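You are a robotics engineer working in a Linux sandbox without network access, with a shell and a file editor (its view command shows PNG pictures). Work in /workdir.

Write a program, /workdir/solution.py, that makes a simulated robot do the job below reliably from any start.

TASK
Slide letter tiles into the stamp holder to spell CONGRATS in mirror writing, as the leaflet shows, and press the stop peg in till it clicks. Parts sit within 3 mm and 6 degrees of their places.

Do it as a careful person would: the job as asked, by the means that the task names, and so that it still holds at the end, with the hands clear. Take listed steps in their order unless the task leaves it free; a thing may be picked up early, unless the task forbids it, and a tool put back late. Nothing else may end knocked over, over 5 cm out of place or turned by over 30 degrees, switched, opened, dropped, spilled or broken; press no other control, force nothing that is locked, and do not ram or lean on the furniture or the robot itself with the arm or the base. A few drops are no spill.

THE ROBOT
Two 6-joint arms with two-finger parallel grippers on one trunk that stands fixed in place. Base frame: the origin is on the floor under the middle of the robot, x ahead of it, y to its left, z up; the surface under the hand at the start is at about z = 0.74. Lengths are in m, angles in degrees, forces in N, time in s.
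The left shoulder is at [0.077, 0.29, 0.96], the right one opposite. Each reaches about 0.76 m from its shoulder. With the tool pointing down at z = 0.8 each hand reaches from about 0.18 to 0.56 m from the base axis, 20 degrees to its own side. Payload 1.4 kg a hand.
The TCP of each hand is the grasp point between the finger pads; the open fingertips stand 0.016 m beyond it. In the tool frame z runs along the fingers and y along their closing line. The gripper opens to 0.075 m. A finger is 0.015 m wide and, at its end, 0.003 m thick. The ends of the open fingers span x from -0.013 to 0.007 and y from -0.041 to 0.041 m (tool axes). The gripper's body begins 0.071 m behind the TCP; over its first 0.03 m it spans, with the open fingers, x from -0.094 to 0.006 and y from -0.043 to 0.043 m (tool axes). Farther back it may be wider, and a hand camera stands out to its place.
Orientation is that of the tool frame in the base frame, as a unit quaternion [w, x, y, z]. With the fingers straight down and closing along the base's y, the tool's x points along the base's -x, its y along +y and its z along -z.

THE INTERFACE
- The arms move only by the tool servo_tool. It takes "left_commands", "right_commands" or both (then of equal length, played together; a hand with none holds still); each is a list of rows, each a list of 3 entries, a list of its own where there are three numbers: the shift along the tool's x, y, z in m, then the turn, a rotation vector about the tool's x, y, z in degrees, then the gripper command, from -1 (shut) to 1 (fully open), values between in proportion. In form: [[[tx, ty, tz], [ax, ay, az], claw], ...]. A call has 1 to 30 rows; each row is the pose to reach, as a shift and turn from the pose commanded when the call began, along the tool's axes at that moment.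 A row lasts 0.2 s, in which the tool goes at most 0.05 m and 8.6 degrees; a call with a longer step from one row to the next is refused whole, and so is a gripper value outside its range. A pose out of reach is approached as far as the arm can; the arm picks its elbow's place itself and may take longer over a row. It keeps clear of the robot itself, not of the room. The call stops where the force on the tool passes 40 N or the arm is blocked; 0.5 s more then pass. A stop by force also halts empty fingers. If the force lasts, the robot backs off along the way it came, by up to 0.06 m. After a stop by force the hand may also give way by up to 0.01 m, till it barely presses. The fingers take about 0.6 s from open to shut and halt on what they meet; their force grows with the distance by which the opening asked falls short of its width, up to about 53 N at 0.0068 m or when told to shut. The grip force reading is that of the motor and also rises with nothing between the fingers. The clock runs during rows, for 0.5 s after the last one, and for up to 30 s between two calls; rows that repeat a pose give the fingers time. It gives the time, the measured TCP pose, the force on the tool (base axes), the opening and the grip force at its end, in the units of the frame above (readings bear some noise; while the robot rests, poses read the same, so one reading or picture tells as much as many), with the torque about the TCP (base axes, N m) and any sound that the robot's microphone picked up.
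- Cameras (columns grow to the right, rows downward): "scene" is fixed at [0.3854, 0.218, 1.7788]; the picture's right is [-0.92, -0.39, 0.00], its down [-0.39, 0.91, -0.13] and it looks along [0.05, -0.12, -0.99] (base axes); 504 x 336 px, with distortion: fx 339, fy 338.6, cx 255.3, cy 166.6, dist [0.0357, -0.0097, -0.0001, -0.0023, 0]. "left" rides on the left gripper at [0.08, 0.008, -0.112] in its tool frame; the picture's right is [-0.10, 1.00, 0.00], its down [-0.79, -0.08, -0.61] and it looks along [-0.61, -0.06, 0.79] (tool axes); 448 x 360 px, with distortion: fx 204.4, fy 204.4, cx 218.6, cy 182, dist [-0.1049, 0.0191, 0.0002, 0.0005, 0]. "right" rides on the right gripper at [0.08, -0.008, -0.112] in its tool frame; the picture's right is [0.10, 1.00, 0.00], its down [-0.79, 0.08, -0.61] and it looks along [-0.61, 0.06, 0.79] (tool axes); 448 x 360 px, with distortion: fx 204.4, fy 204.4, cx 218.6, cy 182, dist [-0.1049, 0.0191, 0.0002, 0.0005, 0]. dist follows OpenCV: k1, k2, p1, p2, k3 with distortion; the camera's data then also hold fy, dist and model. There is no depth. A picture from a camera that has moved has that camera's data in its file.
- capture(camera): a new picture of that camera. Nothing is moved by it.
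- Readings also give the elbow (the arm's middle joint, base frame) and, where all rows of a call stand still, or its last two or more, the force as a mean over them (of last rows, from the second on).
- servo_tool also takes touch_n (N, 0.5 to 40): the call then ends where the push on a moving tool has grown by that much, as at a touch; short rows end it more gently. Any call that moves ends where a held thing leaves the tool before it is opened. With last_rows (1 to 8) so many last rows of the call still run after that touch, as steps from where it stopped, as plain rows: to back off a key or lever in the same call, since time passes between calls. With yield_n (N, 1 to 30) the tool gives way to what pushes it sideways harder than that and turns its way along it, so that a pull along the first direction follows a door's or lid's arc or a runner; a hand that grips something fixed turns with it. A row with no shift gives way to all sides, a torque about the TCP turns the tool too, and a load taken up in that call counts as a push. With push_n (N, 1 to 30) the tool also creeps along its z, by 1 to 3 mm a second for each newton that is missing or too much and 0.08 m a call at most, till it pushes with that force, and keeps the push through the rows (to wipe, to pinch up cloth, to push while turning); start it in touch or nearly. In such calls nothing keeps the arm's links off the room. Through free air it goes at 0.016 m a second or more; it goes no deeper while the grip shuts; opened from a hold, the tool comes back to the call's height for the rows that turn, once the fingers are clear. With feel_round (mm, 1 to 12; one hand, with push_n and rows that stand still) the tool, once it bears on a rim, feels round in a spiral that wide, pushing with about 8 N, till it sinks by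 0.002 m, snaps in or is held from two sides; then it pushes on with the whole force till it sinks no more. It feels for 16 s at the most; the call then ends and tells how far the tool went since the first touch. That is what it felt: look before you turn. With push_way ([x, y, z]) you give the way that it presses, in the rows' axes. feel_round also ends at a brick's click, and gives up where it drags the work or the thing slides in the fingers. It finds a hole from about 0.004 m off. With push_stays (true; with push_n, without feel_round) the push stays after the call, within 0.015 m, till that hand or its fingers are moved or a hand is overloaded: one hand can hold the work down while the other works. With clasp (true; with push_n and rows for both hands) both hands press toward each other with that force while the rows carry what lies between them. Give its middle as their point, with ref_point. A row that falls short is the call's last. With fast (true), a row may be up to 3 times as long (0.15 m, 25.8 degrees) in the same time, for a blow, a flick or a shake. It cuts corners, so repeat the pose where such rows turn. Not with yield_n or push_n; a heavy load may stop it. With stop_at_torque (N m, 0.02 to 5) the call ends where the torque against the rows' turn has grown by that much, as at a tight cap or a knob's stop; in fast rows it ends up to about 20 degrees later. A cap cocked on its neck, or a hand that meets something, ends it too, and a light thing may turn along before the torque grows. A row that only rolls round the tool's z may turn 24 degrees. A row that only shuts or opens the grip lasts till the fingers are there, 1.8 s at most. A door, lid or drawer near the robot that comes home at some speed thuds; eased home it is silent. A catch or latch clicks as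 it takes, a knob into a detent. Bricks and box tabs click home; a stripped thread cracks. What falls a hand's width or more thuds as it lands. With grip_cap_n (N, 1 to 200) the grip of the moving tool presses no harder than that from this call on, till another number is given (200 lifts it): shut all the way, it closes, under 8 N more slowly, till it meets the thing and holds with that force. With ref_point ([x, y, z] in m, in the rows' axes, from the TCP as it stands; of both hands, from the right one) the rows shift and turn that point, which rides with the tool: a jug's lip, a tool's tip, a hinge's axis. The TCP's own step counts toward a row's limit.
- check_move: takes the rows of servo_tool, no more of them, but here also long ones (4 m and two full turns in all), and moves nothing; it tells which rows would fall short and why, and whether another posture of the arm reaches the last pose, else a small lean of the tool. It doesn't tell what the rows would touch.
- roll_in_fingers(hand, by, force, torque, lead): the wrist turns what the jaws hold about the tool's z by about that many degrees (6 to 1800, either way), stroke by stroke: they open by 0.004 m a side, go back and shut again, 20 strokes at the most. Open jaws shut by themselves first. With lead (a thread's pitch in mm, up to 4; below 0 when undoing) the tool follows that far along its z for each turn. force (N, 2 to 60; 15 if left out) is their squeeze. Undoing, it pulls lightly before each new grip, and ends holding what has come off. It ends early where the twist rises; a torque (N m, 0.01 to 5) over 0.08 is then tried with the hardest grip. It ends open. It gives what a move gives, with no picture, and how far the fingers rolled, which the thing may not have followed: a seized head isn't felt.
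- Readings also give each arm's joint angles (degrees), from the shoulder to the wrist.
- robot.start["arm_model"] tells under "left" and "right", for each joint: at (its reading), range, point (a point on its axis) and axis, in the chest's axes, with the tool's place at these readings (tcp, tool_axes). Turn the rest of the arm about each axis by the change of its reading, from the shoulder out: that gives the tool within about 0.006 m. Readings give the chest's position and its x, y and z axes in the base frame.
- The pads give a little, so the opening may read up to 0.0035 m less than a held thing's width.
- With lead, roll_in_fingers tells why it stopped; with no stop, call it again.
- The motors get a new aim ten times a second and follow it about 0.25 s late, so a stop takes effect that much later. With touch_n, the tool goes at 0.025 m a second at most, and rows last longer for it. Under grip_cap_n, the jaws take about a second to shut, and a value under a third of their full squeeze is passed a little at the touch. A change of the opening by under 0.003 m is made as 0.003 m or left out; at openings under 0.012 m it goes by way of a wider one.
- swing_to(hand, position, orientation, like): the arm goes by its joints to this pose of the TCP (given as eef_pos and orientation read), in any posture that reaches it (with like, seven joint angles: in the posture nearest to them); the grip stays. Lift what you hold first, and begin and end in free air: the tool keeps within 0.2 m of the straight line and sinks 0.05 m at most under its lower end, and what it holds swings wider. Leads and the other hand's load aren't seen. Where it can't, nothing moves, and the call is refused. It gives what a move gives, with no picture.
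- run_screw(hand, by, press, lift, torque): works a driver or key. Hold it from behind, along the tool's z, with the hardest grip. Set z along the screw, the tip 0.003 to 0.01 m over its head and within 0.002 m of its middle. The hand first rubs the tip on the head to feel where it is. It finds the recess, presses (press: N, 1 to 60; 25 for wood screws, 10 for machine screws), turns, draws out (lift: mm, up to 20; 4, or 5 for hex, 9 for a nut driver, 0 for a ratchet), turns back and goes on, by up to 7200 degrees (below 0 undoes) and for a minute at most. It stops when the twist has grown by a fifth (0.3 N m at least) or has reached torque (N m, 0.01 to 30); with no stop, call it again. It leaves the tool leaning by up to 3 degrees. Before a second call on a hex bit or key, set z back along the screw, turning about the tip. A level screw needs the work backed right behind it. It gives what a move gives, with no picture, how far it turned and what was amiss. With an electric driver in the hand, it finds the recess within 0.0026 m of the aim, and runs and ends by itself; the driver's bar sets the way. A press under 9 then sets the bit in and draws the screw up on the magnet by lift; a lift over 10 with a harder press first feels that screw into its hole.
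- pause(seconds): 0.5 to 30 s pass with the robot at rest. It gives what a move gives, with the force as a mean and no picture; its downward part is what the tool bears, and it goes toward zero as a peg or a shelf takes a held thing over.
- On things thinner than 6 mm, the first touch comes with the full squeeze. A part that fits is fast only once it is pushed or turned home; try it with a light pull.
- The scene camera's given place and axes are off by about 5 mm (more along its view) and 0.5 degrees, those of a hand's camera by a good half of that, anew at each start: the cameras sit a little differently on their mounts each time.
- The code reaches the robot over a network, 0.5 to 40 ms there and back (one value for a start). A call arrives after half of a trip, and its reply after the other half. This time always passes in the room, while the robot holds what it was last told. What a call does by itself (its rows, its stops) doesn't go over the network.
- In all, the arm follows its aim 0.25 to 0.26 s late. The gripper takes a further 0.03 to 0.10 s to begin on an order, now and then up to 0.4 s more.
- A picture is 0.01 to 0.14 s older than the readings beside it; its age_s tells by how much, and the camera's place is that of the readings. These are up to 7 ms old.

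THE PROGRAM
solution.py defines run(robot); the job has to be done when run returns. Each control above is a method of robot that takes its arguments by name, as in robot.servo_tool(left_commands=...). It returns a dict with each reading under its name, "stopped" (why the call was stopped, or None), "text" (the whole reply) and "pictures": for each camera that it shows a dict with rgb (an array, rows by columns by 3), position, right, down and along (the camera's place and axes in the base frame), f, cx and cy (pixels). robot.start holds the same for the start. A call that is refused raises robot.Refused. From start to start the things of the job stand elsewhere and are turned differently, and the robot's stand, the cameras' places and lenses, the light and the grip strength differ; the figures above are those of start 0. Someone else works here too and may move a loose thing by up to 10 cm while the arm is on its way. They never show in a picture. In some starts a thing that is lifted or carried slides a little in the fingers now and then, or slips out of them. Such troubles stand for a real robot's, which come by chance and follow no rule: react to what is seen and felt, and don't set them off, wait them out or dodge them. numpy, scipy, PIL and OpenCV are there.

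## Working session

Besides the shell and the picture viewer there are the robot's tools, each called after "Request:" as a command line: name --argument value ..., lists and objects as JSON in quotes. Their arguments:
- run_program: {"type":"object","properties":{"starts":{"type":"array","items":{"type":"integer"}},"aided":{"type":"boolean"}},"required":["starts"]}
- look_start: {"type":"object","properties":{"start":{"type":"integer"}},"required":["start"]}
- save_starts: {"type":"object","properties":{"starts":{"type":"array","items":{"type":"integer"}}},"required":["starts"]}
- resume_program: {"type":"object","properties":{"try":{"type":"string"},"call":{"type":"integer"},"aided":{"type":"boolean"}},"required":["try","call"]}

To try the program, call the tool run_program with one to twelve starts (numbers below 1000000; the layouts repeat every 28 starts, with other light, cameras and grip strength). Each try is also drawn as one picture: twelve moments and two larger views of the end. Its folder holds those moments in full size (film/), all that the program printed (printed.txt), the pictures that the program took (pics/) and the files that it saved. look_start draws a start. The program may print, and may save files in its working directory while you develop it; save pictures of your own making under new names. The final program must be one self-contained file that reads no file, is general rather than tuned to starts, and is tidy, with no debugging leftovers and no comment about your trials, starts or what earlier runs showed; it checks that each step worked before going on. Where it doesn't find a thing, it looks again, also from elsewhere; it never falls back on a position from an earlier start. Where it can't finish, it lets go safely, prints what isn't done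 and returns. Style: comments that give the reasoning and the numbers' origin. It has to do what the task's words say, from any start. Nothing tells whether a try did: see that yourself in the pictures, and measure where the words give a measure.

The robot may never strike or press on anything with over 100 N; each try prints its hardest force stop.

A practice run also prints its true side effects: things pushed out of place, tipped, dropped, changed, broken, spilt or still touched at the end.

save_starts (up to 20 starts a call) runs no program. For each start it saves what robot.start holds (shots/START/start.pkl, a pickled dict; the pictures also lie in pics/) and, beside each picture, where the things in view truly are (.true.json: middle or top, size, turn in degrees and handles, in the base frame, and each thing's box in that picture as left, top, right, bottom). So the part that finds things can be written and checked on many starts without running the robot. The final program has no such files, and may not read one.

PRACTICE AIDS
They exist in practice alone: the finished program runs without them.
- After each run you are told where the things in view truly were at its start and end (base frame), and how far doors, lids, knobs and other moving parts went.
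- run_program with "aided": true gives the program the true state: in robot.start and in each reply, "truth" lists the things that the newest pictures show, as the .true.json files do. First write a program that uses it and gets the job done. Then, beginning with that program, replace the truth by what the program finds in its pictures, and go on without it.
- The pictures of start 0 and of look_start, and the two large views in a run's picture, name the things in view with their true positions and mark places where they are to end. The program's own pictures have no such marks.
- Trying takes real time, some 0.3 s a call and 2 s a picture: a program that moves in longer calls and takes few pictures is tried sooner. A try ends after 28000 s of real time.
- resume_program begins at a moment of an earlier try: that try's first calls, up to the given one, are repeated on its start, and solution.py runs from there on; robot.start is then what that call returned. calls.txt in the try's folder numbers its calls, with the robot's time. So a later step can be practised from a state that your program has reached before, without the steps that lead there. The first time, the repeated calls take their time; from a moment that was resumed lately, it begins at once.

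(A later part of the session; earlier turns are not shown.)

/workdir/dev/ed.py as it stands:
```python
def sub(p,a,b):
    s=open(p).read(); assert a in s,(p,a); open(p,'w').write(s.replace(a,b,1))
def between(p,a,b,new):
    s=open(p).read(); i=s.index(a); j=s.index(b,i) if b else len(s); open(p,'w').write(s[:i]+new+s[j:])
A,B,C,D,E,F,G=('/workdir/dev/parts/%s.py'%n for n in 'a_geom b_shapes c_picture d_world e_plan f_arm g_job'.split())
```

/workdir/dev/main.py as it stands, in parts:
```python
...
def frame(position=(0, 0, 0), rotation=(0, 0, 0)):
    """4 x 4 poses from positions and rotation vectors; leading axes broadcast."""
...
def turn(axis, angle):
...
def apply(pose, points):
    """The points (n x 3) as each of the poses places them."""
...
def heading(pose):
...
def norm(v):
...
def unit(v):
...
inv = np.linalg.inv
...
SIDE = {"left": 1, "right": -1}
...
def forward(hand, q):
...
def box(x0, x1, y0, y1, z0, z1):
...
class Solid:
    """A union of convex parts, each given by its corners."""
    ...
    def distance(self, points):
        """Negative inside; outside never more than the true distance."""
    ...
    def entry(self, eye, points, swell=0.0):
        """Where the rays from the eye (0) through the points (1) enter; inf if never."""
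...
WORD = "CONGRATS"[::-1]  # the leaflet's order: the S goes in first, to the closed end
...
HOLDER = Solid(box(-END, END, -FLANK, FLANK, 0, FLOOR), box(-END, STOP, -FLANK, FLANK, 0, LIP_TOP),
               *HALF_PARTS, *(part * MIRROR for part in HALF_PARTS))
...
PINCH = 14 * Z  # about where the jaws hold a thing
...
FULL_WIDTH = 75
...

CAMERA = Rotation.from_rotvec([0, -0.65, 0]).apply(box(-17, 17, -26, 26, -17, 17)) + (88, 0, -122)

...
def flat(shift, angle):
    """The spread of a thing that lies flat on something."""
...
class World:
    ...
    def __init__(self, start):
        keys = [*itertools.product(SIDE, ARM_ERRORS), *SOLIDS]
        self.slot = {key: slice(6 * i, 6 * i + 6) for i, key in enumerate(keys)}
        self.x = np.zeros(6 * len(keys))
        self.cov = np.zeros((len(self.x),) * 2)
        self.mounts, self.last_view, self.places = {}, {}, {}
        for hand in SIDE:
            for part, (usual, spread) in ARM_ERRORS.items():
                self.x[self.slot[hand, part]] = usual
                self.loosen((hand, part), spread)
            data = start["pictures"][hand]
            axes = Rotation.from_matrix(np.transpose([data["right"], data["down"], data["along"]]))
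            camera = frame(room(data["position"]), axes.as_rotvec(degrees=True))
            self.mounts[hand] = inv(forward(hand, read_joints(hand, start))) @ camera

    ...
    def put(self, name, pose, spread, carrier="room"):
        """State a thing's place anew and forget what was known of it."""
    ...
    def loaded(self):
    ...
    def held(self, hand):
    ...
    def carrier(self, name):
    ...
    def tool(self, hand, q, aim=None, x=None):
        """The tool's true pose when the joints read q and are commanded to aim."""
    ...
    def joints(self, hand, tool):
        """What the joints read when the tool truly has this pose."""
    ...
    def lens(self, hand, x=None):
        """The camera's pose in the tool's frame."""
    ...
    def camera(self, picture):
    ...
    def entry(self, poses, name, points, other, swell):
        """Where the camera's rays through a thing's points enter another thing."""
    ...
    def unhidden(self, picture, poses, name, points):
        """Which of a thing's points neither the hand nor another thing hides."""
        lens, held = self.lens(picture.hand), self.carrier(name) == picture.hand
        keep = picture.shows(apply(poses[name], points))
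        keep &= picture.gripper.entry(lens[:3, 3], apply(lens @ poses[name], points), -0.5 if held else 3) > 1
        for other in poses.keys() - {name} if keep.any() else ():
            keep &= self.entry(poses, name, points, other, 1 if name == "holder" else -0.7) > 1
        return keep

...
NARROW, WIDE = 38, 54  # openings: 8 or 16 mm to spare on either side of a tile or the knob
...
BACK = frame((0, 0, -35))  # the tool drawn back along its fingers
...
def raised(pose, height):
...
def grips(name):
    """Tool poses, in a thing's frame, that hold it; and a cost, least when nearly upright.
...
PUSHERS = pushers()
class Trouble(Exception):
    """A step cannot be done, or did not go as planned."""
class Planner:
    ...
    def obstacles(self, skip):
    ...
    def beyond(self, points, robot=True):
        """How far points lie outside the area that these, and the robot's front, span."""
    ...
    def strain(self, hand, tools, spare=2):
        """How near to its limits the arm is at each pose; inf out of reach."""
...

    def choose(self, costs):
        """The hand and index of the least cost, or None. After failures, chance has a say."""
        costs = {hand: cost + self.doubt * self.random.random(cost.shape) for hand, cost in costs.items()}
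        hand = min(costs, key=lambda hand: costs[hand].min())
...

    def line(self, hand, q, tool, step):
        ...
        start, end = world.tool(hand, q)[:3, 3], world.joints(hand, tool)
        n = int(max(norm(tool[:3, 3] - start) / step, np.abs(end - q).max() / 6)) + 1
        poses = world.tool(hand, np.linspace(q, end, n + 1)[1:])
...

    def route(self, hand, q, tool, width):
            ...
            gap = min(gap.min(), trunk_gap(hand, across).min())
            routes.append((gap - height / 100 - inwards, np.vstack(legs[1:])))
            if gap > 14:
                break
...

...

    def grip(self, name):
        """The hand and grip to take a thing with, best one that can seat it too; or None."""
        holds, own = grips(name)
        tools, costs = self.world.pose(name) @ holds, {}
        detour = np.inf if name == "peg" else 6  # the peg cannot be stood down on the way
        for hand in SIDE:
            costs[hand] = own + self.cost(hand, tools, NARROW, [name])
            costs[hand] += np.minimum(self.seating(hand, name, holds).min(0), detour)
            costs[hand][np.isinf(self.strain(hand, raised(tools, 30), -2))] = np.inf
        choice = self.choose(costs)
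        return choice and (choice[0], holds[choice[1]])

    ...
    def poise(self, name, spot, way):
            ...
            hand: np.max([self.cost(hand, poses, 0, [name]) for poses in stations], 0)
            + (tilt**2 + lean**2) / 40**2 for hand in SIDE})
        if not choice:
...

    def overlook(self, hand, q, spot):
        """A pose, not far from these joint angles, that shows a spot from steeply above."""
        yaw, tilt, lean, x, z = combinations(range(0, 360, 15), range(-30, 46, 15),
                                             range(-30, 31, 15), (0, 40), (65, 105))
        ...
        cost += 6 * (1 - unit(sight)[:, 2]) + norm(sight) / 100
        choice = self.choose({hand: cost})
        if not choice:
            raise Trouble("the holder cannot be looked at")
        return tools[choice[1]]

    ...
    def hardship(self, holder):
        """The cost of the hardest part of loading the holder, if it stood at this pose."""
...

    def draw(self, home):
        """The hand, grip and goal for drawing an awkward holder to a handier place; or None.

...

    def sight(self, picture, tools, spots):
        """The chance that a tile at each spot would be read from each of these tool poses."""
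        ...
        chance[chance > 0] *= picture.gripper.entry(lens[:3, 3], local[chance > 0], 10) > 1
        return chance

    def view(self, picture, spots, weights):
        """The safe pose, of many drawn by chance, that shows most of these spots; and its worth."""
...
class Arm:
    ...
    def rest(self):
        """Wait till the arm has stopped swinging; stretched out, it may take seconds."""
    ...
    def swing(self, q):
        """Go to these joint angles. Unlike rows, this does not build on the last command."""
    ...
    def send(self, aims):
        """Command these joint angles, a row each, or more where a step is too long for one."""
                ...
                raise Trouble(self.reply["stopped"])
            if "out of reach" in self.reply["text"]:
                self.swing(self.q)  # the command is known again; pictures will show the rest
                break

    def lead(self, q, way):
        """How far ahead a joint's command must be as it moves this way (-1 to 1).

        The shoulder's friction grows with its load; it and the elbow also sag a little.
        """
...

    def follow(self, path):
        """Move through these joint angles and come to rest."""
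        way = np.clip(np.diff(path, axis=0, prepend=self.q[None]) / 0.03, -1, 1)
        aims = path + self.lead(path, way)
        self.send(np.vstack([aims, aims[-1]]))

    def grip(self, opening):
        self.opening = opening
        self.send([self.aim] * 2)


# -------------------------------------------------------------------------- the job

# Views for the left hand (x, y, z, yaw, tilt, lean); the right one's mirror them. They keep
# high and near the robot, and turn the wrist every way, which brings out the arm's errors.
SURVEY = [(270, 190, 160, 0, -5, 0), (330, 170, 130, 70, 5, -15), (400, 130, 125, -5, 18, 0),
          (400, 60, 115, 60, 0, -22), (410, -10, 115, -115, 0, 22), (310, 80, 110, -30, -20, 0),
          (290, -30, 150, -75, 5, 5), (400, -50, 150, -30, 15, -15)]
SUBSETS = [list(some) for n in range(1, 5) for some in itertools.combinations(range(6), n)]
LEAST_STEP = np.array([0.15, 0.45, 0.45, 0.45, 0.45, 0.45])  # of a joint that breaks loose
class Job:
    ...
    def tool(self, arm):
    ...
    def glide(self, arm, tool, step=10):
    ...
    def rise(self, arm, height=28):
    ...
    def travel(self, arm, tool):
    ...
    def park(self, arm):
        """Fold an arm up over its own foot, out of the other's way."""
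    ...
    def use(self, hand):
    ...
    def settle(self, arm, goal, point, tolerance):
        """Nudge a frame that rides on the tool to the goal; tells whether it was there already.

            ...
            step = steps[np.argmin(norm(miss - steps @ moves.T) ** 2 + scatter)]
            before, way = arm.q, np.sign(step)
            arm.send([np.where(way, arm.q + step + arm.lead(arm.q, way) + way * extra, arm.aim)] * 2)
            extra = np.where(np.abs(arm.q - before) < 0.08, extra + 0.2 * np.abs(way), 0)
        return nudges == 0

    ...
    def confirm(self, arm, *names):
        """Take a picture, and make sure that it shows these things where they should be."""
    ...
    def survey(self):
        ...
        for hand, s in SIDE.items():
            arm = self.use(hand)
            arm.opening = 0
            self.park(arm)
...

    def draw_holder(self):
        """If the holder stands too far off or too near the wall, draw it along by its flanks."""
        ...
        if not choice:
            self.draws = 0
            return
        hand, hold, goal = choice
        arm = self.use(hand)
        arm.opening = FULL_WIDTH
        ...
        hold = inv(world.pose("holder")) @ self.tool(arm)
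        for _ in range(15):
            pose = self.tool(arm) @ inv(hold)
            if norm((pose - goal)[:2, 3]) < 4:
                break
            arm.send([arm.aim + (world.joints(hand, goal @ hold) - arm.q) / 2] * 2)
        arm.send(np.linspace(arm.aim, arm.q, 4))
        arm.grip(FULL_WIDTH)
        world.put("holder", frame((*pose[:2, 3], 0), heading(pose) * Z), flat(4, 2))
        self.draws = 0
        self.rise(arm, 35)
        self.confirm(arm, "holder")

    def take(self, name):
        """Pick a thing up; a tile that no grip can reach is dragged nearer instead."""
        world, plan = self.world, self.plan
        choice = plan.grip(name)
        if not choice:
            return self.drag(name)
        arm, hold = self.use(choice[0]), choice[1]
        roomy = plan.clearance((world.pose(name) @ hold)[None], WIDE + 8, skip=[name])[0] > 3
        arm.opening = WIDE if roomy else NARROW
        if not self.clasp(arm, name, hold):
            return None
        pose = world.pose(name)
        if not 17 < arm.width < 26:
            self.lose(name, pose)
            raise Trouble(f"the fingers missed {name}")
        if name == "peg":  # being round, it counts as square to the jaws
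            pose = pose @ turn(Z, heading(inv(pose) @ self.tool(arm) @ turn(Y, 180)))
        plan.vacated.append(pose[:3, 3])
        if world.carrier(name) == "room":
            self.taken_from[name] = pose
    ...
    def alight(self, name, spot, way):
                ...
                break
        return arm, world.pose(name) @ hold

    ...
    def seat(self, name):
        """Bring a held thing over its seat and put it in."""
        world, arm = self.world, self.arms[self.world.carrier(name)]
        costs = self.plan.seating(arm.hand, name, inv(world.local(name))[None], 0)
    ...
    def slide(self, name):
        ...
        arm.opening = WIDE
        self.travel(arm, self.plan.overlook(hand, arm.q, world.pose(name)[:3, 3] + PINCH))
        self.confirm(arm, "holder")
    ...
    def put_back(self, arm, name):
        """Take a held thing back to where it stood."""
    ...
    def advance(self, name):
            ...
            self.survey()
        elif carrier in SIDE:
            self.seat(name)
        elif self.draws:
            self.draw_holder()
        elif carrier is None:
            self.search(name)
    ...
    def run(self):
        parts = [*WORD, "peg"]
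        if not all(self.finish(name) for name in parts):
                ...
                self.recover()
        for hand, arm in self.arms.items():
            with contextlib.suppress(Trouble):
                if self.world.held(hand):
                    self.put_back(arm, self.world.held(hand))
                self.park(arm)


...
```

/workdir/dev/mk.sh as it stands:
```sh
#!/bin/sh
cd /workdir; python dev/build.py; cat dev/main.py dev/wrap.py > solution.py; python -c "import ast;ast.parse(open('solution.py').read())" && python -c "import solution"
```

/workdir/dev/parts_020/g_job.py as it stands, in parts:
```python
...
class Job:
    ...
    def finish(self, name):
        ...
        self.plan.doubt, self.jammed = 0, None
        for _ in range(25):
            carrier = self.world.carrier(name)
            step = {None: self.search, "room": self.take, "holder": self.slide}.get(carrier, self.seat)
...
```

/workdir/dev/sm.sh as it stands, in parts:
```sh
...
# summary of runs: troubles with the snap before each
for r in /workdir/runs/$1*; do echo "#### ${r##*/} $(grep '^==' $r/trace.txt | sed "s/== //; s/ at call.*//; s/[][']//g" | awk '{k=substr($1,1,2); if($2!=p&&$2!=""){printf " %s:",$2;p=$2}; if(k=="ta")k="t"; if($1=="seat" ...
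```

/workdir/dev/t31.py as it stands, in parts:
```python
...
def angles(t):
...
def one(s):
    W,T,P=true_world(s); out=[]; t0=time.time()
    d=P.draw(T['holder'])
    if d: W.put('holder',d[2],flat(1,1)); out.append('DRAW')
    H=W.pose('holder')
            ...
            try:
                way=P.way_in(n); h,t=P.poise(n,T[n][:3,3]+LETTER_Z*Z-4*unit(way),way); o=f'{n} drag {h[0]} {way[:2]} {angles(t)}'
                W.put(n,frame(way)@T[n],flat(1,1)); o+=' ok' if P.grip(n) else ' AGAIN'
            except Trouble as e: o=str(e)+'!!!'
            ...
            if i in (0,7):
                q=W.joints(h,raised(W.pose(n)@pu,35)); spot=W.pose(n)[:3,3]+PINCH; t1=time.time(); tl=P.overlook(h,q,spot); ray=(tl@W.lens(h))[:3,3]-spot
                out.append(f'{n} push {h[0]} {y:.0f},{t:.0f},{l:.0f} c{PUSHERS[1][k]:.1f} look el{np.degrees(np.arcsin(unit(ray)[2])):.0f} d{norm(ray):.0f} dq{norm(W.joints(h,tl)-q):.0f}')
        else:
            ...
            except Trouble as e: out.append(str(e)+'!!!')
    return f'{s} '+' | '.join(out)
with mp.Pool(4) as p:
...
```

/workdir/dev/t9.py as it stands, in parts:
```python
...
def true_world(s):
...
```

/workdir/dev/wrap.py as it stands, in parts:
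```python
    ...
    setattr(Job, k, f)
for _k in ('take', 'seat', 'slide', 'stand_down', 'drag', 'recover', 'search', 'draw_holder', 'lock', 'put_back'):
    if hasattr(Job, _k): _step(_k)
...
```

```bash
cd /workdir/dev; cat > /tmp/e2.py <<'EOF'
import sys; sys.path.insert(0,'/workdir/dev')
from ed import *
# plate
sub(B,'''CAMERA = Rotation''','''# The plate that the arms stand on overhangs the table and hides what lies near it.
PLATE = Solid(box(-200, 182, -600, 600, 60, 107))
CAMERA = Rotation''')
sub(D,'''        for other in poses.keys() - {name} if keep.any() else ():
            keep &= self.entry(poses, name, points, other, 1''','''        camera = self.camera(picture)
        keep &= PLATE.entry(camera[:3, 3], apply(camera @ poses[name], points)) > 1
        for other in poses.keys() - {name} if keep.any() else ():
            keep &= self.entry(poses, name, points, other, 1''')
sub(D,'neither the hand nor another thing hides','neither the robot nor another thing hides')
sub(E,'''    def choose(self, costs):''','''    def blind(self, hand, tools, name):
        """A cost of inf for poses from which the robot's plate hides a thing."""
        cameras = (tools @ self.world.lens(hand))[..., :3, 3]
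        hidden = PLATE.entry(self.world.pose(name)[:3, 3] + PINCH, cameras, 6) < 1
        return np.where(hidden, np.inf, 0)

    def choose(self, costs):''')
sub(E,'''            costs[hand][np.isinf(self.strain(hand, raised(tools, 30), -2))] = np.inf
''','''            costs[hand] += self.blind(hand, tools, name) + self.blind(hand, raised(tools, 30), name)
            costs[hand][np.isinf(self.strain(hand, raised(tools, 30), -2))] = np.inf
''')
sub(E,'''            + (tilt**2 + lean**2) / 40**2 for hand in SIDE})''','''            + self.blind(hand, tools, name) + self.blind(hand, tools @ BACK, name)
            + (tilt**2 + lean**2) / 40**2 for hand in SIDE})''')
sub(E,'''        return chance

''','''        for row, camera in zip(chance, cameras):
            row[row > 0] *= PLATE.entry(camera[:3, 3], spots[row > 0], 6) > 1
        return chance

''')
# slower near singular postures, corners kept
sub(E,'np.abs(end - q).max() / 6)) + 1','np.abs(end - q).max() / step * 3.5)) + 1')
sub(E,'''            routes.append((gap - height / 100 - inwards, np.vstack(legs[1:])))
''','''            # Short waits at the corners keep them from being cut when the path is smoothed.
            path = [legs[1], [legs[1][-1]] * 2, *legs[2:4], [legs[3][-1]] * 2, legs[4]]
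            routes.append((gap - height / 100 - inwards, np.vstack(path)))
''')
between(E,'    def draw(self, home):','    def sight(','''    def haul(self, goal):
        """The hand and grip to draw the holder to a pose with; None if the way is not free."""
        now, (holds, own) = self.world.pose("holder"), grips("holder")
        others = self.obstacles(["holder", *self.world.loaded()])
        corners = np.vstack([apply(pose, solid.corners) for solid, pose in others])
        on_the_way = frame(np.linspace(0, (goal - now)[:3, 3], 8)[1:]) @ now
        if (HOLDER.distance(apply(inv(on_the_way), corners)).min() < 6
                or self.beyond(apply(goal, HOLDER.corners), False).max() > 20):
            return None
        choice = self.choose({
            hand: np.max([self.cost(hand, pose @ holds, FULL_WIDTH, ["holder"])
                          for pose in (now, on_the_way[3], goal)], 0) + own for hand in SIDE})
        return choice and (choice[0], holds[choice[1]])

    def handier(self):
        """A pose nearby where an awkward holder is much easier to load; or None."""
        now, best = self.world.pose("holder"), None
        least = min(self.hardship(now), 100) - 1.5
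        for length, angle in itertools.product((35, 70, 105), range(0, 360, 15)):
            goal = frame(length * turn(Z, angle)[:3, 0]) @ now
            if least > 2 and self.haul(goal):
                cost = self.hardship(goal) + length / 150
                if cost < least:
                    least, best = cost, goal
        return best

''')
sub(E,'if least > 2 and self.haul(goal):','if (least > 2.5 or best is not None) and self.haul(goal):')
# arm
between(F,'''            if "out of reach" in''','    def lead(','''            if "out of reach" in self.reply["text"]:
                self.swing(self.q)  # so that the command is known again
                if norm((forward(self.hand, some[-1]) - forward(self.hand, self.q))[:3, 3]) > 25:
                    raise Trouble(f"the {self.hand} hand fell short")
                self.send(rows[first + 30:])
                break

''')
sub(F,'''                self.send(rows[first + 30:])
                break
''','''                return self.send(np.reshape(rows[first + 30:], (-1, 6)))
''')
between(F,'    def follow(','    def grip(','''    def follow(self, path):
        """Move through these joint angles and come to rest.

        Stretched out, the arm swings with a period of about four rows; taking the mean
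        over as many leaves it still.
        """
        path = np.vstack([[self.q] * 3, path, [path[-1]] * 3])
        path = np.lib.stride_tricks.sliding_window_view(path, 4, 0).mean(-1)
        way = np.clip(np.diff(path, axis=0, prepend=self.q[None]) / 0.02, -1, 1)
        aims = path + self.lead(path, way)
        self.send(np.vstack([aims, aims[-1]]))

    def nudge(self, step, extra):
        """Move some joints a little, with extra lead for those that stick; the others stay."""
        way = np.sign(step)
        loose = self.q + self.lead(self.q, way) + way * extra
        self.send(np.where(way, loose + np.outer((0.25, 0.5, 0.75, 1, 1), step), self.aim))

''')
sub(G,'''            before, way = arm.q, np.sign(step)
            arm.send([np.where(way, arm.q + step + arm.lead(arm.q, way) + way * extra, arm.aim)] * 2)
            extra = np.where(np.abs(arm.q - before) < 0.08, extra + 0.2 * np.abs(way), 0)
''','''            before = arm.q
            arm.nudge(step, extra)
            extra = np.where(np.abs(arm.q - before) < 0.08, extra + 0.2 * (step != 0), 0)
''')
between(G,'    def draw_holder(self):','        arm = self.use(hand)\n        arm.opening = FULL_WIDTH','''    def draw(self, goal):
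        """Draw the holder along the table by its flanks."""
        world, (hand, hold) = self.world, self.plan.haul(goal)
''')
sub(G,'''        self.draws = 0
        self.rise(arm, 35)
        self.confirm(arm, "holder")
''','''        self.rise(arm, 35)
        self.confirm(arm, "holder")

    def make_handy(self):
        """If the holder stands too far off or too near the wall, draw it to a better place."""
        self.draws -= 1
        goal = self.plan.handier()
        if goal is not None:
            self.draw(goal)
        self.draws = 0

    def restore(self):
        """Bring the holder back, since nothing may end over 50 mm from where it stood."""
        way = (self.home - self.world.pose("holder"))[:3, 3]
        if norm(way) < 40:
            return self.done.add("holder")
        for short in (0, 15, 30):
            goal = frame(-short * unit(way)) @ self.home
            if self.plan.haul(goal):
                return self.draw(goal)
        raise Trouble("the holder cannot be put back")
''')
sub(G,'for _ in range(15):\n            pose = self.tool(arm) @ inv(hold)','for _ in range(25):\n            pose = self.tool(arm) @ inv(hold)')
sub(G,'''            arm.send([arm.aim + (world.joints(hand, goal @ hold) - arm.q) / 2] * 2)
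''','''            way = (goal - pose)[:3, 3]
            ahead = frame(-unit(way) * max(norm(way) - 40, 0)) @ goal @ hold
            arm.send(np.linspace(arm.aim, arm.aim + (world.joints(hand, ahead) - arm.q) / 2, 4)[1:])
''')
sub(G,'''        elif self.draws:
            self.draw_holder()
''','''        elif name == "holder":
            self.restore()
        elif self.draws:
            self.make_handy()
''')
sub(G,'parts = [*WORD, "peg"]','parts = [*WORD, "peg", "holder"]')
sub(G,'''        elif carrier in SIDE:
            self.seat(name)
        elif name == "holder":
            self.restore()
''','''        elif name == "holder":
            self.restore()
        elif carrier in SIDE:
            self.seat(name)
''')
sub(G,'world, arm = self.world, self.arms[self.world.carrier(name)]','world, arm = self.world, self.use(self.world.carrier(name))')
sub(G,'self.put_back(arm, self.world.held(hand))','self.put_back(self.use(hand), self.world.held(hand))')
sub(G,'''        for hand, arm in self.arms.items():
            with contextlib.suppress(Trouble):
                if self.world.held(hand):
                    self.put_back(self.use(hand), self.world.held(hand))
                self.park(arm)
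''','''        for hand in SIDE:
            with contextlib.suppress(Trouble):
                if self.world.held(hand):
                    self.put_back(self.use(hand), self.world.held(hand))
        for arm in self.arms.values():
            with contextlib.suppress(Trouble):
                self.park(arm)
''')
EOF
python /tmp/e2.py; sed -i "s/'draw_holder', 'lock'/'draw', 'lock'/" wrap.py; sed -i 's/\$1=="draw_holder"/$1=="draw"/' sm.sh; sh mk.sh; rm -f ../trace.txt
python - <<'EOF'
from ed import *
sub('t31.py',"""d=P.draw(T['holder'])
    if d: W.put('holder',d[2],flat(1,1)); out.append('DRAW')""","""h0=P.hardship(T['holder']); d=P.handier(); out.append('H%.1f'%h0)
    if d is not None: out.append(f'DRAW {(d-T["holder"])[:2,3]} H{P.hardship(d):.1f} {time.time()-t0:.0f}s'); P.vacated.append(T['holder'][:3,3]); W.put('holder',d,flat(1,1))""")
sub('t31.py',"""    return f'{s} '""","""    if d is not None: out.append('back '+str([bool(P.haul(frame(k*unit((d-T['holder'])[:3,3]))@T['holder'])) for k in (0,15,30)]))
    return f'{s} '""")
sub('t31.py',"out.append(f'{n} push","0 if PUSHERS[1][k]<1.2 else out.append(f'{n} push")
EOF
time python t31.py
```

```text
0 H0.4 | S via | T via | R via | O via | lock ltilt14
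1 H1.2 | lock rtilt10
2 H0.4 | G via | lock ltilt10
3 H1.6 | S push l 345,15,-30 c1.4 look el56 d177 dq23 | lock rtilt14
4 H0.7 | T via | lock ltilt14
5 H0.7 | lock ltilt10
6 H0.9 | S drag l [-32. -90.] tilt41 ok | R via | lock ltilt10
7 Hinf | DRAW [-68. -18.] H5.2 2s | S push r 0,45,30 c5.0 look el55 d181 dq51 | R via | G via | N via | C push r 0,45,30 c5.0 look el55 d181 dq56 | lock ltilt31 | back [False, False, False]
8 H1.2 | G is out of reach!!! | lock ltilt10
9 H0.7 | A via | lock rtilt0
10 H0.3 | S via | G via | lock rtilt14
11 H0.9 | S drag l [-93. -17.] tilt50 ok | lock ltilt14
12 H3.7 | S push l 135,0,15 c2.4 look el77 d181 dq24 | A via | lock ltilt14
13 H0.9 | T via | A via | R via | C via | lock rtilt14
14 H0.4 | lock ltilt14
15 H0.6 | G via | O drag l [-80. -51.] tilt40 ok | lock ltilt14
16 H0.8 | S drag l [-79. -52.] tilt50 ok | G via | lock ltilt22
17 H0.8 | lock rtilt0
18 H0.5 | R via | G is out of reach!!! | C via | lock ltilt10
19 H0.5 | lock rtilt10
20 H0.6 | S drag l [-94. -15.] tilt40 ok | lock ltilt10
21 H1.1 | R drag l [-88. -35.] tilt53 ok | C drag l [-82. -48.] tilt40 ok | lock ltilt10
22 H8.6 | DRAW [-25. -25.] H3.2 4s | S via | S push l 0,30,0 c2.2 look el87 d181 dq53 | A via | R via | G via | N via | C push l 0,30,0 c2.2 look el57 d181 dq25 | lock ltilt14 | back [False, True, True]
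23 H0.5 | A via | lock ltilt14
24 H0.7 | lock ltilt10
25 H0.5 | lock rtilt10
26 H0.6 | lock ltilt14
27 H0.7 | lock ltilt10
real	1m11.218s
user	2m10.941s
sys	0m8.000s
```

```bash
cd /workdir/dev; cat > /tmp/e3.py <<'EOF'
import sys; sys.path.insert(0,'/workdir/dev')
from ed import *
between(E,'    def blind(','    def choose(','''    def blind(self, hand, tools, name):
        """From which of these poses the robot's plate hides a thing."""
        cameras = (tools @ self.world.lens(hand))[..., :3, 3]
        return PLATE.entry(self.world.pose(name)[:3, 3] + PINCH, cameras, 6) < 1

''')
sub(E,'''            costs[hand] += self.blind(hand, tools, name) + self.blind(hand, raised(tools, 30), name)
            costs[hand][np.isinf(self.strain(hand, raised(tools, 30), -2))] = np.inf
''','''            costs[hand][self.blind(hand, tools, name) | self.blind(hand, above, name)
                        | np.isinf(self.strain(hand, above, -2))] = np.inf
''')
sub(E,'''        tools, costs = self.world.pose(name) @ holds, {}
''','''        tools, costs = self.world.pose(name) @ holds, {}
        above = raised(tools, 30)
''')
sub(E,'''            + self.blind(hand, tools, name) + self.blind(hand, tools @ BACK, name)
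            + (tilt**2''','''            + 3 * self.blind(hand, tools @ BACK, name) + (tilt**2''')
sub(E,'''    def overlook(self, hand, q, spot):
        """A pose, not far from these joint angles, that shows a spot from steeply above."""
''','''    def overlook(self, hand, q, name):
        """A pose, not far from these joint angles, that shows a thing from steeply above."""
        spot = self.world.pose(name)[:3, 3] + PINCH
''')
sub(E,'''        choice = self.choose({hand: cost})
        if not choice:
            raise Trouble("the holder cannot be looked at")''','''        choice = self.choose({hand: np.where(self.blind(hand, tools, name), np.inf, cost)})
        if not choice:
            raise Trouble(f"{name} cannot be looked at")''')
sub(G,'self.plan.overlook(hand, arm.q, world.pose(name)[:3, 3] + PINCH)','self.plan.overlook(hand, arm.q, name)')
between(G,'''        arm.opening = WIDE
        self.travel(arm, tool @ BACK)''','''        return arm, world.pose(name) @ hold''','''        blind = self.plan.blind(hand, np.array([tool, tool @ BACK]), name).any()
        arm.opening = WIDE
        self.travel(arm, self.plan.overlook(hand, arm.q, name) if blind else tool @ BACK)
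        self.confirm(arm, name)
        if norm((world.pose(name) @ hold - tool)[:3, 3]) > 15:
            return None, None
        tips = inv(tool) @ frame(spot)
        arm.grip(0)
        if blind:
            self.travel(arm, world.pose(name) @ hold @ BACK)
        self.glide(arm, raised(world.pose(name), 6) @ hold, 5)
        for _ in range(2):
            self.confirm(arm, *([] if blind else [name]))
            goal = raised(world.pose(name), 6) @ hold @ tips
            if self.settle(arm, goal, tips, (1.5, 1.5, 3, 3, 3, 3)):
                break
''')
sub(G,'''        world.put("holder", frame((*pose[:2, 3], 0), heading(pose) * Z), flat(4, 2))
''','''        self.plan.vacated.extend(apply(world.pose("holder"), HOLDER.corners))
        world.put("holder", frame((*pose[:2, 3], 0), heading(pose) * Z), flat(4, 2))
''')
sub('t31.py','P.overlook(h,q,spot)','P.overlook(h,q,n)')
sub('t31.py',"P.vacated.append(T['holder'][:3,3])","P.vacated.extend(apply(T['holder'],HOLDER.corners))")
sub('t31.py',"{angles(t)}'\n","{angles(t)} blind{P.blind(h,np.array([t,t@BACK]),n).any()}'; P.overlook(h,W.joints(h,t),n)\n")
EOF
python /tmp/e3.py; python t31.py 7 8 18 22; cat > t33.py <<'EOF'
from t9 import *
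W,T,P=true_world(int(sys.argv[1])); H=T['holder']
others=np.vstack([apply(p,s.corners) for s,p in P.obstacles(['holder'])])
print({n:T[n][:2,3].round().tolist() for n in T})
for rot in (0,-25,25):
  print('rot',rot,'cols dx -140..0')
  for dy in range(60,-121,-30):
    row=[]
    for dx in range(-140,1,20):
        g=frame((dx,dy,0))@H@turn(Z,rot); c=HOLDER.distance(apply(inv(g),others)).min(); b=P.beyond(apply(g,HOLDER.corners),False).max()
        row.append('%5.1f%s%s'%(P.hardship(g),'x' if c<6 else ' ','b' if b>20 else ' '))
    print('%4d'%dy,''.join(row))
EOF
python t33.py 7
```

```text
7 Hinf | DRAW [-68. -18.] H5.2 2s | S push r 30,45,30 c4.4 look el55 d181 dq66 | R via | G via | N via | C push r 15,45,30 c4.7 look el55 d181 dq65 | lock ltilt31 | back [False, False, False]
8 H1.2 | G drag r [65. 69.] tilt30 blindTrue ok | lock ltilt10
18 H0.5 | R via | G drag r [25. -1.] tilt44 blindTrue AGAIN | C via | lock ltilt10
22 H8.6 | DRAW [-25. -25.] H3.2 4s | S via | S push l 0,30,0 c2.2 look el87 d181 dq53 | A via | R via | G via | C push l 0,30,0 c2.2 look el57 d181 dq25 | lock ltilt14 | back [True, True, True]
{'holder': [627.0, 96.0], 'S': [464.0, -39.0], 'T': [271.0, -117.0], 'A': [533.0, -14.0], 'R': [227.0, -25.0], 'G': [395.0, 113.0], 'N': [382.0, -114.0], 'O': [390.0, -213.0], 'C': [283.0, -54.0], 'peg': [278.0, -275.0], 'E': [516.0, 42.0], 'Y': [332.0, -240.0]}
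rot 0 cols dx -140..0
  60   2.4 b  2.5 b  3.3 b  4.9 b  5.0 b  5.7 b  inf b  inf b
  30   2.5 b  2.9 b  4.8 b  4.8 b  5.2 b  8.3 b  inf b  inf b
   0   1.9xb  2.6xb  3.5 b  5.1 b  7.1 b  inf    inf    inf  
 -30   1.8xb  2.4x   2.8x   4.6x   5.3x   inf    inf    inf b
 -60   2.5x   2.7x   4.6x   5.0x   5.9x   infxb  infxb  inf b
 -90   2.4x   3.0x   5.1x   5.6xb  infxb  infxb  infxb  infxb
-120   3.8x   5.7xb  infxb  infxb  infxb  infxb  infxb  infxb
rot -25 cols dx -140..0
  60   1.6xb  1.9 b  2.5 b  2.8 b  4.2 b  7.1 b  inf b  inf b
  30   1.5xb  1.5xb  1.9 b  2.5 b  3.2 b  4.2 b  7.1 b  inf b
   0   1.4xb  1.5xb  1.5xb  1.9 b  2.8 b  4.3 b  5.7 b  inf b
 -30   2.2xb  1.5xb  2.0x   2.6x   3.5    5.1    inf    inf b
 -60   1.2x   1.5x   2.6x   3.8x   5.5x   inf b  inf b  inf b
 -90   2.6x   3.0x   3.1x   infxb  infxb  infxb  inf b  inf b
-120   3.3x   infxb  infxb  infxb  infxb  infxb  infxb  inf b
rot 25 cols dx -140..0
  60   2.6 b  4.0 b  4.9 b  6.0 b  inf b  inf b  inf b  inf b
  30   3.0xb  3.1xb  4.8xb  5.4 b  7.8 b  inf b  inf b  inf b
   0   3.3xb  3.1x   4.8x   5.1    7.4    inf b  inf b  inf b
 -30   2.6x   4.8x   4.8x   5.1x   8.0x   infx   infx   infx 
 -60   3.2x   4.8x   4.9x   5.8x   infx   infx   infx   infxb
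 -90   2.9x   3.7x   5.1x   5.9x   infxb  infxb  infxb  infxb
-120   2.7x   4.8x   5.0xb  6.2xb  infxb  infxb  infxb  infxb
```

```bash
cd /workdir/dev; cat > /tmp/e4.py <<'EOF'
import sys; sys.path.insert(0,'/workdir/dev')
from ed import *
between(E,'    def haul(','    def handier(','''    def haul(self, goal):
        """The hand and grip to draw the holder to a pose with; None if the way is not free."""
        now, (holds, own) = self.world.pose("holder"), grips("holder")
        skip = ["holder", *self.world.loaded()]
        others = np.vstack([apply(pose, solid.corners) for solid, pose in self.obstacles(skip)])
        way = frame(np.linspace(0, (goal - now)[:3, 3], 9)[1:]) @ now
        corners, (out, wall) = apply(goal, HOLDER.corners), self.wall
        # Towards the robot its end may go 60 mm past the outermost thing: at the worst it
        # then overhangs the table's edge by a quarter of its length.
        if (HOLDER.distance(apply(inv(way), others)).min() < 6 or (corners @ out).max() > wall - 5
                or self.beyond(corners).max() > 20 or self.beyond(corners, False).max() > 60):
            return None
        stations = (now, ["holder"]), (way[3], skip), (goal, skip)
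        choice = self.choose({
            hand: np.max([self.cost(hand, pose @ holds, FULL_WIDTH, some)
                          for pose, some in stations], 0) + own for hand in SIDE})
        return choice and (choice[0], holds[choice[1]])

''')
sub(E,'itertools.product((35, 70, 105), range','itertools.product((35, 70, 105, 140), range')
EOF
python /tmp/e4.py; python t31.py 7 22 12; sh mk.sh; rm -f ../trace.txt
```

```text
7 Hinf | DRAW [-61.  35.] H5.1 3s | S push l 0,45,15 c4.6 look el78 d181 dq91 | R via | C push l 0,45,15 c4.6 look el60 d181 dq67 | lock ltilt31 | back [True, True, True]
22 H8.6 | DRAW [-68. -18.] H1.8 5s | S via | A via | R via | N via | lock ltilt14 | back [True, True, True]
12 H3.7 | S push l 135,0,15 c2.4 look el77 d181 dq24 | A via | lock ltilt14
```

```bash
cd /workdir/dev; cat > t34.py <<'EOF'
from t9 import *
W,T,P=true_world(7); H=T['holder']; holds,own=grips('holder')
others=np.vstack([apply(p,s.corners) for s,p in P.obstacles(['holder'])])
for L in (70,105,140):
  for a in range(135,211,15):
    g=frame(L*turn(Z,a)[:3,0])@H; way=frame(np.linspace(0,(g-H)[:3,3],9)[1:])@H; c=apply(g,HOLDER.corners)
    print(L,a,'gap %.0f fence %.0f %.0f'%(HOLDER.distance(apply(inv(way),others)).min(),P.beyond(c).max(),P.beyond(c,False).max()),bool(P.haul(g)),'H %.1f'%P.hardship(g),np.round(P.costs,1))
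EOF
python t34.py
```

```text
70 135 gap 60 fence 36 65 False H 5.3 [5.3 1.5 1.2]
70 150 gap 57 fence 19 56 True H 5.1 [5.1 1.3 1.1]
70 165 gap 39 fence 1 43 True H 5.1 [5.1 1.3 1.1]
70 180 gap 22 fence -17 28 True H 5.6 [5.6 1.4 1.2]
70 195 gap 8 fence -25 10 True H 5.2 [5.2 1.5 1.2]
70 210 gap -3 fence -7 -7 False H 5.4 [5.4 1.8 1.5]
105 135 gap 61 fence 54 97 False H 4.9 [4.9 1.1 0.8]
105 150 gap 56 fence 29 84 False H 4.8 [4.8 0.9 0.7]
105 165 gap 29 fence 2 65 False H 4.8 [4.8 0.9 0.7]
105 180 gap 4 fence -26 41 False H 3.1 [3.1 0.9 0.7]
105 195 gap -3 fence -37 15 False H 2.8 [2.8 1.1 0.9]
105 210 gap -3 fence -10 -10 False H 4.5 [4.5 1.5 1.2]
140 135 gap 62 fence 72 130 False H 3.6 [3.6 0.9 0.6]
140 150 gap 55 fence 38 112 False H 2.4 [2.4 0.5 0.4]
140 165 gap 19 fence 2 87 False H 2.5 [2.5 0.5 0.4]
140 180 gap -3 fence -34 55 False H 1.9 [1.9 0.6 0.5]
140 195 gap -3 fence -49 20 False H 1.7 [1.7 0.9 0.7]
140 210 gap -3 fence -14 -14 False H 2.7 [2.7 1.2 0.7]
```

Request:
run_program --starts '[7,22,12,18,8,21]' --aided true

```text
start 7: the program ran to its end; ended at 2054 s after 1261 calls; force stops 0; side effects: none; picture: runs/022_start7/film.png
truly, at the start (base frame, m): stamp holder middle [0.627, 0.096, 0.751], turned -31.0 degrees; letter s tile middle [0.464, -0.039, 0.752], turned -97.0 degrees; letter t tile middle [0.271, -0.117, 0.752], turned -110.0 degrees; letter a tile middle [0.533, -0.014, 0.752], turned -72.0 degrees; letter r tile middle [0.227, -0.025, 0.752], turned 124.0 degrees; letter g tile middle [0.395, 0.113, 0.752], turned -82.0 degrees; letter n tile middle [0.382, -0.114, 0.752], turned -140.0 degrees; letter o tile middle [0.39, -0.213, 0.752], turned 130.0 degrees; letter c tile middle [0.283, -0.054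, 0.752], turned -84.0 degrees; teal stop peg middle [0.278, -0.275, 0.761], turned 145.0 degrees; letter e tile middle [0.516, 0.042, 0.752], turned -144.0 degrees; letter y tile middle [0.332, -0.24, 0.752], turned -119.0 degrees; peg block middle [0.278, -0.275, 0.747], turned -125.0 degrees
truly, at the end (base frame, m): stamp holder middle [0.564, 0.126, 0.751], turned -32.0 degrees; letter s tile middle [0.488, 0.173, 0.766], turned -32.0 degrees; letter t tile middle [0.506, 0.162, 0.766], turned -32.0 degrees; letter a tile middle [0.525, 0.151, 0.766], turned -32.0 degrees; letter r tile middle [0.543, 0.139, 0.766], turned -32.0 degrees; letter g tile middle [0.562, 0.128, 0.766], turned -32.0 degrees; letter n tile middle [0.581, 0.116, 0.766], turned -32.0 degrees; letter o tile middle [0.599, 0.105, 0.766], turned 148.0 degrees; letter c tile middle [0.618, 0.093, 0.766], turned -32.0 degrees; teal stop peg middle [0.645, 0.079, 0.766], turned -152.0 degrees; peg block middle [0.278, -0.275, 0.747], turned -125.0 degrees; letter y tile middle [0.332, -0.24, 0.752], turned -119.0 degrees
truly, parts that move: pink box inner wall turns from 90 (shut) to 0 (open) degrees: -0 at the start, -0 to -0 on the way, -0 at the end
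T stopped short of its place
A stopped short of its place
the fingers missed N
peg did not go into its seat
peg did not go into its seat
peg did not go into its seat
stopped in row 4 (left hand): the arm was blocked (hand on something outside); the commanded pose is now the measured one
peg is not where it should be
peg was not found
peg was not found
peg is not where it should be
Not done: peg, holder

start 22: the program ran to its end; ended at 1915 s after 1162 calls; force stops 0; side effects: none; picture: runs/022_start22/film.png
truly, at the start (base frame, m): stamp holder middle [0.516, 0.223, 0.751], turned 46.0 degrees; letter s tile middle [0.603, -0.083, 0.752], turned -122.0 degrees; letter t tile middle [0.415, 0.084, 0.752], turned 143.0 degrees; letter a tile middle [0.251, -0.296, 0.752], turned 177.0 degrees; letter r tile middle [0.447, -0.2, 0.752], turned 76.0 degrees; letter g tile middle [0.411, -0.041, 0.752], turned 161.0 degrees; letter n tile middle [0.547, 0.01, 0.752], turned -126.0 degrees; letter o tile middle [0.445, 0.025, 0.752], turned 74.0 degrees; letter c tile middle [0.29, -0.092, 0.752], turned -86.0 degrees; teal stop peg middle [0.247, -0.175, 0.761], turned 148.0 degrees; peg block middle [0.247, -0.175, 0.747], turned -122.0 degrees; letter y tile middle [0.368, -0.205, 0.752], turned -119.0 degrees; letter e tile middle [0.552, 0.078, 0.752], turned -144.0 degrees
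truly, at the end (base frame, m): stamp holder middle [0.541, 0.167, 0.751], turned 40.0 degrees; letter s tile middle [0.473, 0.109, 0.766], turned 40.0 degrees; letter t tile middle [0.489, 0.123, 0.766], turned 40.0 degrees; letter a tile middle [0.506, 0.138, 0.766], turned 40.0 degrees; letter r tile middle [0.523, 0.152, 0.766], turned 40.0 degrees; letter g tile middle [0.539, 0.166, 0.766], turned 40.0 degrees; letter n tile middle [0.556, 0.18, 0.766], turned -140.0 degrees; letter o tile middle [0.572, 0.194, 0.766], turned -140.0 degrees; letter c tile middle [0.589, 0.208, 0.766], turned 40.0 degrees; teal stop peg middle [0.608, 0.224, 0.761], turned -38.0 degrees; red velvet bar middle [0.152, -0.4, 0.753], turned -126.0 degrees; letter y tile middle [0.368, -0.205, 0.752], turned -119.0 degrees; peg block middle [0.245, -0.173, 0.747], turned -122.0 degrees
truly, parts that move: pink box inner wall turns from 90 (shut) to 0 (open) degrees: -0 at the start, -0 to -0 on the way, -0 at the end
holder is not where it should be
peg did not go into its seat
peg is not where it should be
holder is not where it should be
stopped in row 3 (left hand): the arm was blocked; the commanded pose is now the measured one
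holder is not where it should be

start 12: the program ran to its end; ended at 1082 s after 684 calls; force stops 0; side effects: none; picture: runs/022_start12/film.png
truly, at the start (base frame, m): stamp holder middle [0.328, 0.013, 0.751], turned -148.0 degrees; letter s tile middle [0.572, -0.009, 0.752], turned -150.0 degrees; letter t tile middle [0.37, -0.079, 0.752], turned 179.0 degrees; letter a tile middle [0.206, -0.076, 0.752], turned 8.0 degrees; letter r tile middle [0.469, -0.235, 0.752], turned 68.0 degrees; letter g tile middle [0.49, -0.084, 0.752], turned 104.0 degrees; letter n tile middle [0.44, -0.141, 0.752], turned -129.0 degrees; letter o tile middle [0.524, -0.202, 0.752], turned 51.0 degrees; letter c tile middle [0.447, 0.176, 0.752], turned 38.0 degrees; teal stop peg middle [0.188, -0.203, 0.761], turned 169.0 degrees; letter y tile middle [0.332, -0.24, 0.752], turned -119.0 degrees; peg block middle [0.188, -0.203, 0.747], turned -101.0 degrees; letter e tile middle [0.516, 0.042, 0.752], turned -144.0 degrees; stamp leaflet middle [0.637, -0.297, 0.873], turned -132.0 degrees
truly, at the end (base frame, m): stamp holder middle [0.328, 0.013, 0.751], turned -148.0 degrees; letter s tile middle [0.404, 0.061, 0.766], turned 32.0 degrees; letter t tile middle [0.385, 0.049, 0.766], turned -148.0 degrees; letter a tile middle [0.367, 0.038, 0.766], turned -148.0 degrees; letter r tile middle [0.349, 0.026, 0.766], turned -148.0 degrees; letter g tile middle [0.33, 0.014, 0.766], turned -148.0 degrees; letter n tile middle [0.312, 0.003, 0.766], turned -148.0 degrees; letter o tile middle [0.293, -0.009, 0.766], turned -148.0 degrees; letter c tile middle [0.275, -0.02, 0.766], turned -148.0 degrees; teal stop peg middle [0.252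, -0.036, 0.765], turned -171.0 degrees; letter y tile middle [0.332, -0.24, 0.752], turned -119.0 degrees; peg block middle [0.19, -0.202, 0.747], turned -102.0 degrees
the left hand fell short
peg did not go into its seat
peg is not where it should be
peg is not where it should be
peg is not where it should be
peg is not where it should be
peg is not where it should be
peg is not where it should be
peg is not where it should be
Not done: peg, holder

start 18: the program ran to its end; ended at 1819 s after 1035 calls; force stops 0; side effects: none; picture: runs/022_start18/film.png
truly, at the start (base frame, m): stamp holder middle [0.41, 0.071, 0.751], turned -121.0 degrees; letter s tile middle [0.66, 0.102, 0.752], turned -164.0 degrees; letter t tile middle [0.355, -0.107, 0.752], turned 30.0 degrees; letter a tile middle [0.477, -0.084, 0.752], turned -100.0 degrees; letter r tile middle [0.601, -0.05, 0.752], turned 24.0 degrees; letter g tile middle [0.178, -0.203, 0.752], turned 159.0 degrees; letter n tile middle [0.407, -0.059, 0.752], turned 130.0 degrees; letter o tile middle [0.606, 0.266, 0.752], turned -91.0 degrees; letter c tile middle [0.708, 0.134, 0.752], turned 42.0 degrees; teal stop peg middle [0.229, -0.16, 0.761], turned 112.0 degrees; letter y tile middle [0.403, -0.17, 0.752], turned -119.0 degrees; peg block middle [0.229, -0.16, 0.747], turned -158.0 degrees; letter e tile middle [0.587, 0.113, 0.752], turned -144.0 degrees; red velvet bar middle [0.187, -0.364, 0.753], turned -126.0 degrees
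truly, at the end (base frame, m): stamp holder middle [0.41, 0.072, 0.751], turned -121.0 degrees; letter s tile middle [0.455, 0.149, 0.766], turned 59.0 degrees; letter t tile middle [0.445, 0.13, 0.766], turned -121.0 degrees; letter a tile middle [0.434, 0.111, 0.766], turned -121.0 degrees; letter r tile middle [0.423, 0.093, 0.766], turned -121.0 degrees; letter g tile middle [0.411, 0.074, 0.766], turned -121.0 degrees; letter n tile middle [0.4, 0.055, 0.766], turned 59.0 degrees; letter o tile middle [0.389, 0.036, 0.766], turned -121.0 degrees; letter c tile middle [0.378, 0.018, 0.766], turned -121.0 degrees; teal stop peg middle [0.368, -0.006, 0.765], turned 162.0 degrees; red velvet bar middle [0.187, -0.364, 0.753], turned -126.0 degrees; lemon bar middle [0.124, -0.301, 0.753], turned -139.0 degrees; blondie middle [0.12, -0.424, 0.753], turned -143.0 degrees; peg block middle [0.23, -0.16, 0.747], turned -158.0 degrees; letter y tile middle [0.403, -0.17, 0.752], turned -119.0 degrees
truly, parts that move: pink box inner wall turns from 90 (shut) to 0 (open) degrees: -0 at the start, -0 to -0 on the way, -0 at the end; pink box wall top turns from 90 (shut) to 0 (open) degrees: -0 at the start, -0 to -0 on the way, -0 at the end; pink box front wall turns from 90 (shut) to 0 (open) degrees: -0 at the start, -0 to -0 on the way, -0 at the end; pink box left front ear turns from 90 (shut) to 0 (open) degrees: -0 at the start, -0 to -0 on the way, -0 at the end
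G is not where it should be
G is not where it should be
peg is not where it should be
peg is not where it should be
peg is not where it should be
peg is not where it should be
stopped in row 3 (left hand): the arm was blocked (hand on something outside); the commanded pose is now the measured one
peg is not where it should be
peg is not where it should be
peg is not where it should be
Not done: peg, holder

start 8: the program ran to its end; ended at 1284 s after 737 calls; force stops 0; side effects: none; picture: runs/022_start8/film.png
truly, at the start (base frame, m): stamp holder middle [0.431, 0.024, 0.751], turned 159.0 degrees; letter s tile middle [0.572, -0.061, 0.752], turned -135.0 degrees; letter t tile middle [0.344, -0.12, 0.752], turned 137.0 degrees; letter a tile middle [0.409, -0.11, 0.752], turned 58.0 degrees; letter r tile middle [0.492, -0.136, 0.752], turned -55.0 degrees; letter g tile middle [0.176, -0.238, 0.752], turned -37.0 degrees; letter n tile middle [0.249, -0.291, 0.752], turned 56.0 degrees; letter o tile middle [0.608, 0.007, 0.752], turned -119.0 degrees; letter c tile middle [0.606, 0.14, 0.752], turned 45.0 degrees; teal stop peg middle [0.24, -0.086, 0.761], turned 117.0 degrees; letter y tile middle [0.368, -0.205, 0.752], turned -119.0 degrees; peg block middle [0.24, -0.086, 0.747], turned -153.0 degrees; stamp leaflet middle [0.608, -0.233, 0.873], turned -133.0 degrees; red velvet bar middle [0.152, -0.4, 0.753], turned -126.0 degrees; letter e tile middle [0.552, 0.078, 0.752], turned -144.0 degrees
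truly, at the end (base frame, m): stamp holder middle [0.431, 0.024, 0.751], turned 159.0 degrees; letter s tile middle [0.516, -0.009, 0.766], turned 159.0 degrees; letter t tile middle [0.495, -0.001, 0.766], turned 159.0 degrees; letter a tile middle [0.475, 0.007, 0.766], turned 159.0 degrees; letter r tile middle [0.454, 0.015, 0.766], turned 159.0 degrees; letter g tile middle [0.434, 0.022, 0.766], turned 159.0 degrees; letter n tile middle [0.414, 0.03, 0.766], turned -21.0 degrees; letter o tile middle [0.393, 0.038, 0.766], turned 159.0 degrees; letter c tile middle [0.373, 0.046, 0.766], turned 159.0 degrees; teal stop peg middle [0.35, 0.053, 0.764], turned 109.0 degrees; red velvet bar middle [0.152, -0.4, 0.753], turned -126.0 degrees; letter y tile middle [0.368, -0.205, 0.752], turned -119.0 degrees; stamp leaflet middle [0.608, -0.233, 0.873], turned -133.0 degrees
truly, parts that move: pink box inner wall turns from 90 (shut) to 0 (open) degrees: -0 at the start, -0 to -0 on the way, -0 at the end; pink box wall top turns from 90 (shut) to 0 (open) degrees: -0 at the start, -0 to -0 on the way, -0 at the end; pink box front wall turns from 90 (shut) to 0 (open) degrees: -0 at the start, -0 to -0 on the way, -0 at the end
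stopped in row 4 (right hand): the arm was blocked (hand on something outside); the commanded pose is now the measured one
peg is not where it should be
stopped in row 4 (left hand): the arm was blocked (hand on something outside); the commanded pose is now the measured one
peg is not where it should be
peg is not where it should be
stopped in row 4 (right hand): the arm was blocked (hand on something outside); the commanded pose is now the measured one
peg is not where it should be
peg is not where it should be
Not done: peg, holder

start 21: the program ran to its end; ended at 1587 s after 869 calls; force stops 0; side effects: none; picture: runs/022_start21/film.png
truly, at the start (base frame, m): stamp holder middle [0.389, 0.099, 0.751], turned -146.0 degrees; letter s tile middle [0.624, -0.054, 0.752], turned -123.0 degrees; letter t tile middle [0.448, 0.003, 0.752], turned 37.0 degrees; letter a tile middle [0.292, -0.06, 0.752], turned -142.0 degrees; letter r tile middle [0.728, 0.132, 0.752], turned 18.0 degrees; letter g tile middle [0.538, 0.03, 0.752], turned 148.0 degrees; letter n tile middle [0.296, -0.198, 0.752], turned -151.0 degrees; letter o tile middle [0.463, -0.079, 0.752], turned -78.0 degrees; letter c tile middle [0.664, 0.156, 0.752], turned -45.0 degrees; teal stop peg middle [0.366, -0.096, 0.761], turned 152.0 degrees; red velvet bar middle [0.187, -0.364, 0.753], turned -126.0 degrees; blondie middle [0.12, -0.424, 0.753], turned -143.0 degrees; pink box inner wall middle [0.015, -0.466, 0.741], turned to -0.0 degrees (shut 90.0, open 0.0); peg block middle [0.366, -0.096, 0.747], turned -118.0 degrees; pink box wall top middle [-0.005, -0.486, 0.741], turned to -0.0 degrees (shut 90.0, open 0.0); letter y tile middle [0.403, -0.17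, 0.752], turned -119.0 degrees
truly, at the end (base frame, m): stamp holder middle [0.389, 0.099, 0.751], turned -146.0 degrees; letter s tile middle [0.464, 0.149, 0.766], turned -146.0 degrees; letter t tile middle [0.446, 0.137, 0.766], turned -146.0 degrees; letter a tile middle [0.428, 0.125, 0.766], turned -146.0 degrees; letter r tile middle [0.41, 0.113, 0.766], turned -146.0 degrees; letter g tile middle [0.392, 0.101, 0.766], turned -146.0 degrees; letter n tile middle [0.374, 0.088, 0.766], turned -146.0 degrees; letter o tile middle [0.356, 0.076, 0.766], turned 34.0 degrees; letter c tile middle [0.338, 0.064, 0.766], turned -146.0 degrees; teal stop peg middle [0.318, 0.05, 0.761], turned 157.0 degrees; red velvet bar middle [0.187, -0.364, 0.753], turned -126.0 degrees; lemon bar middle [0.124, -0.301, 0.753], turned -139.0 degrees; letter y tile middle [0.403, -0.17, 0.752], turned -119.0 degrees
truly, parts that move: pink box inner wall turns from 90 (shut) to 0 (open) degrees: -0 at the start, -0 to -0 on the way, -0 at the end; pink box wall top turns from 90 (shut) to 0 (open) degrees: -0 at the start, -0 to -0 on the way, -0 at the end
R was not found
R was not found
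G is not where it should be
```

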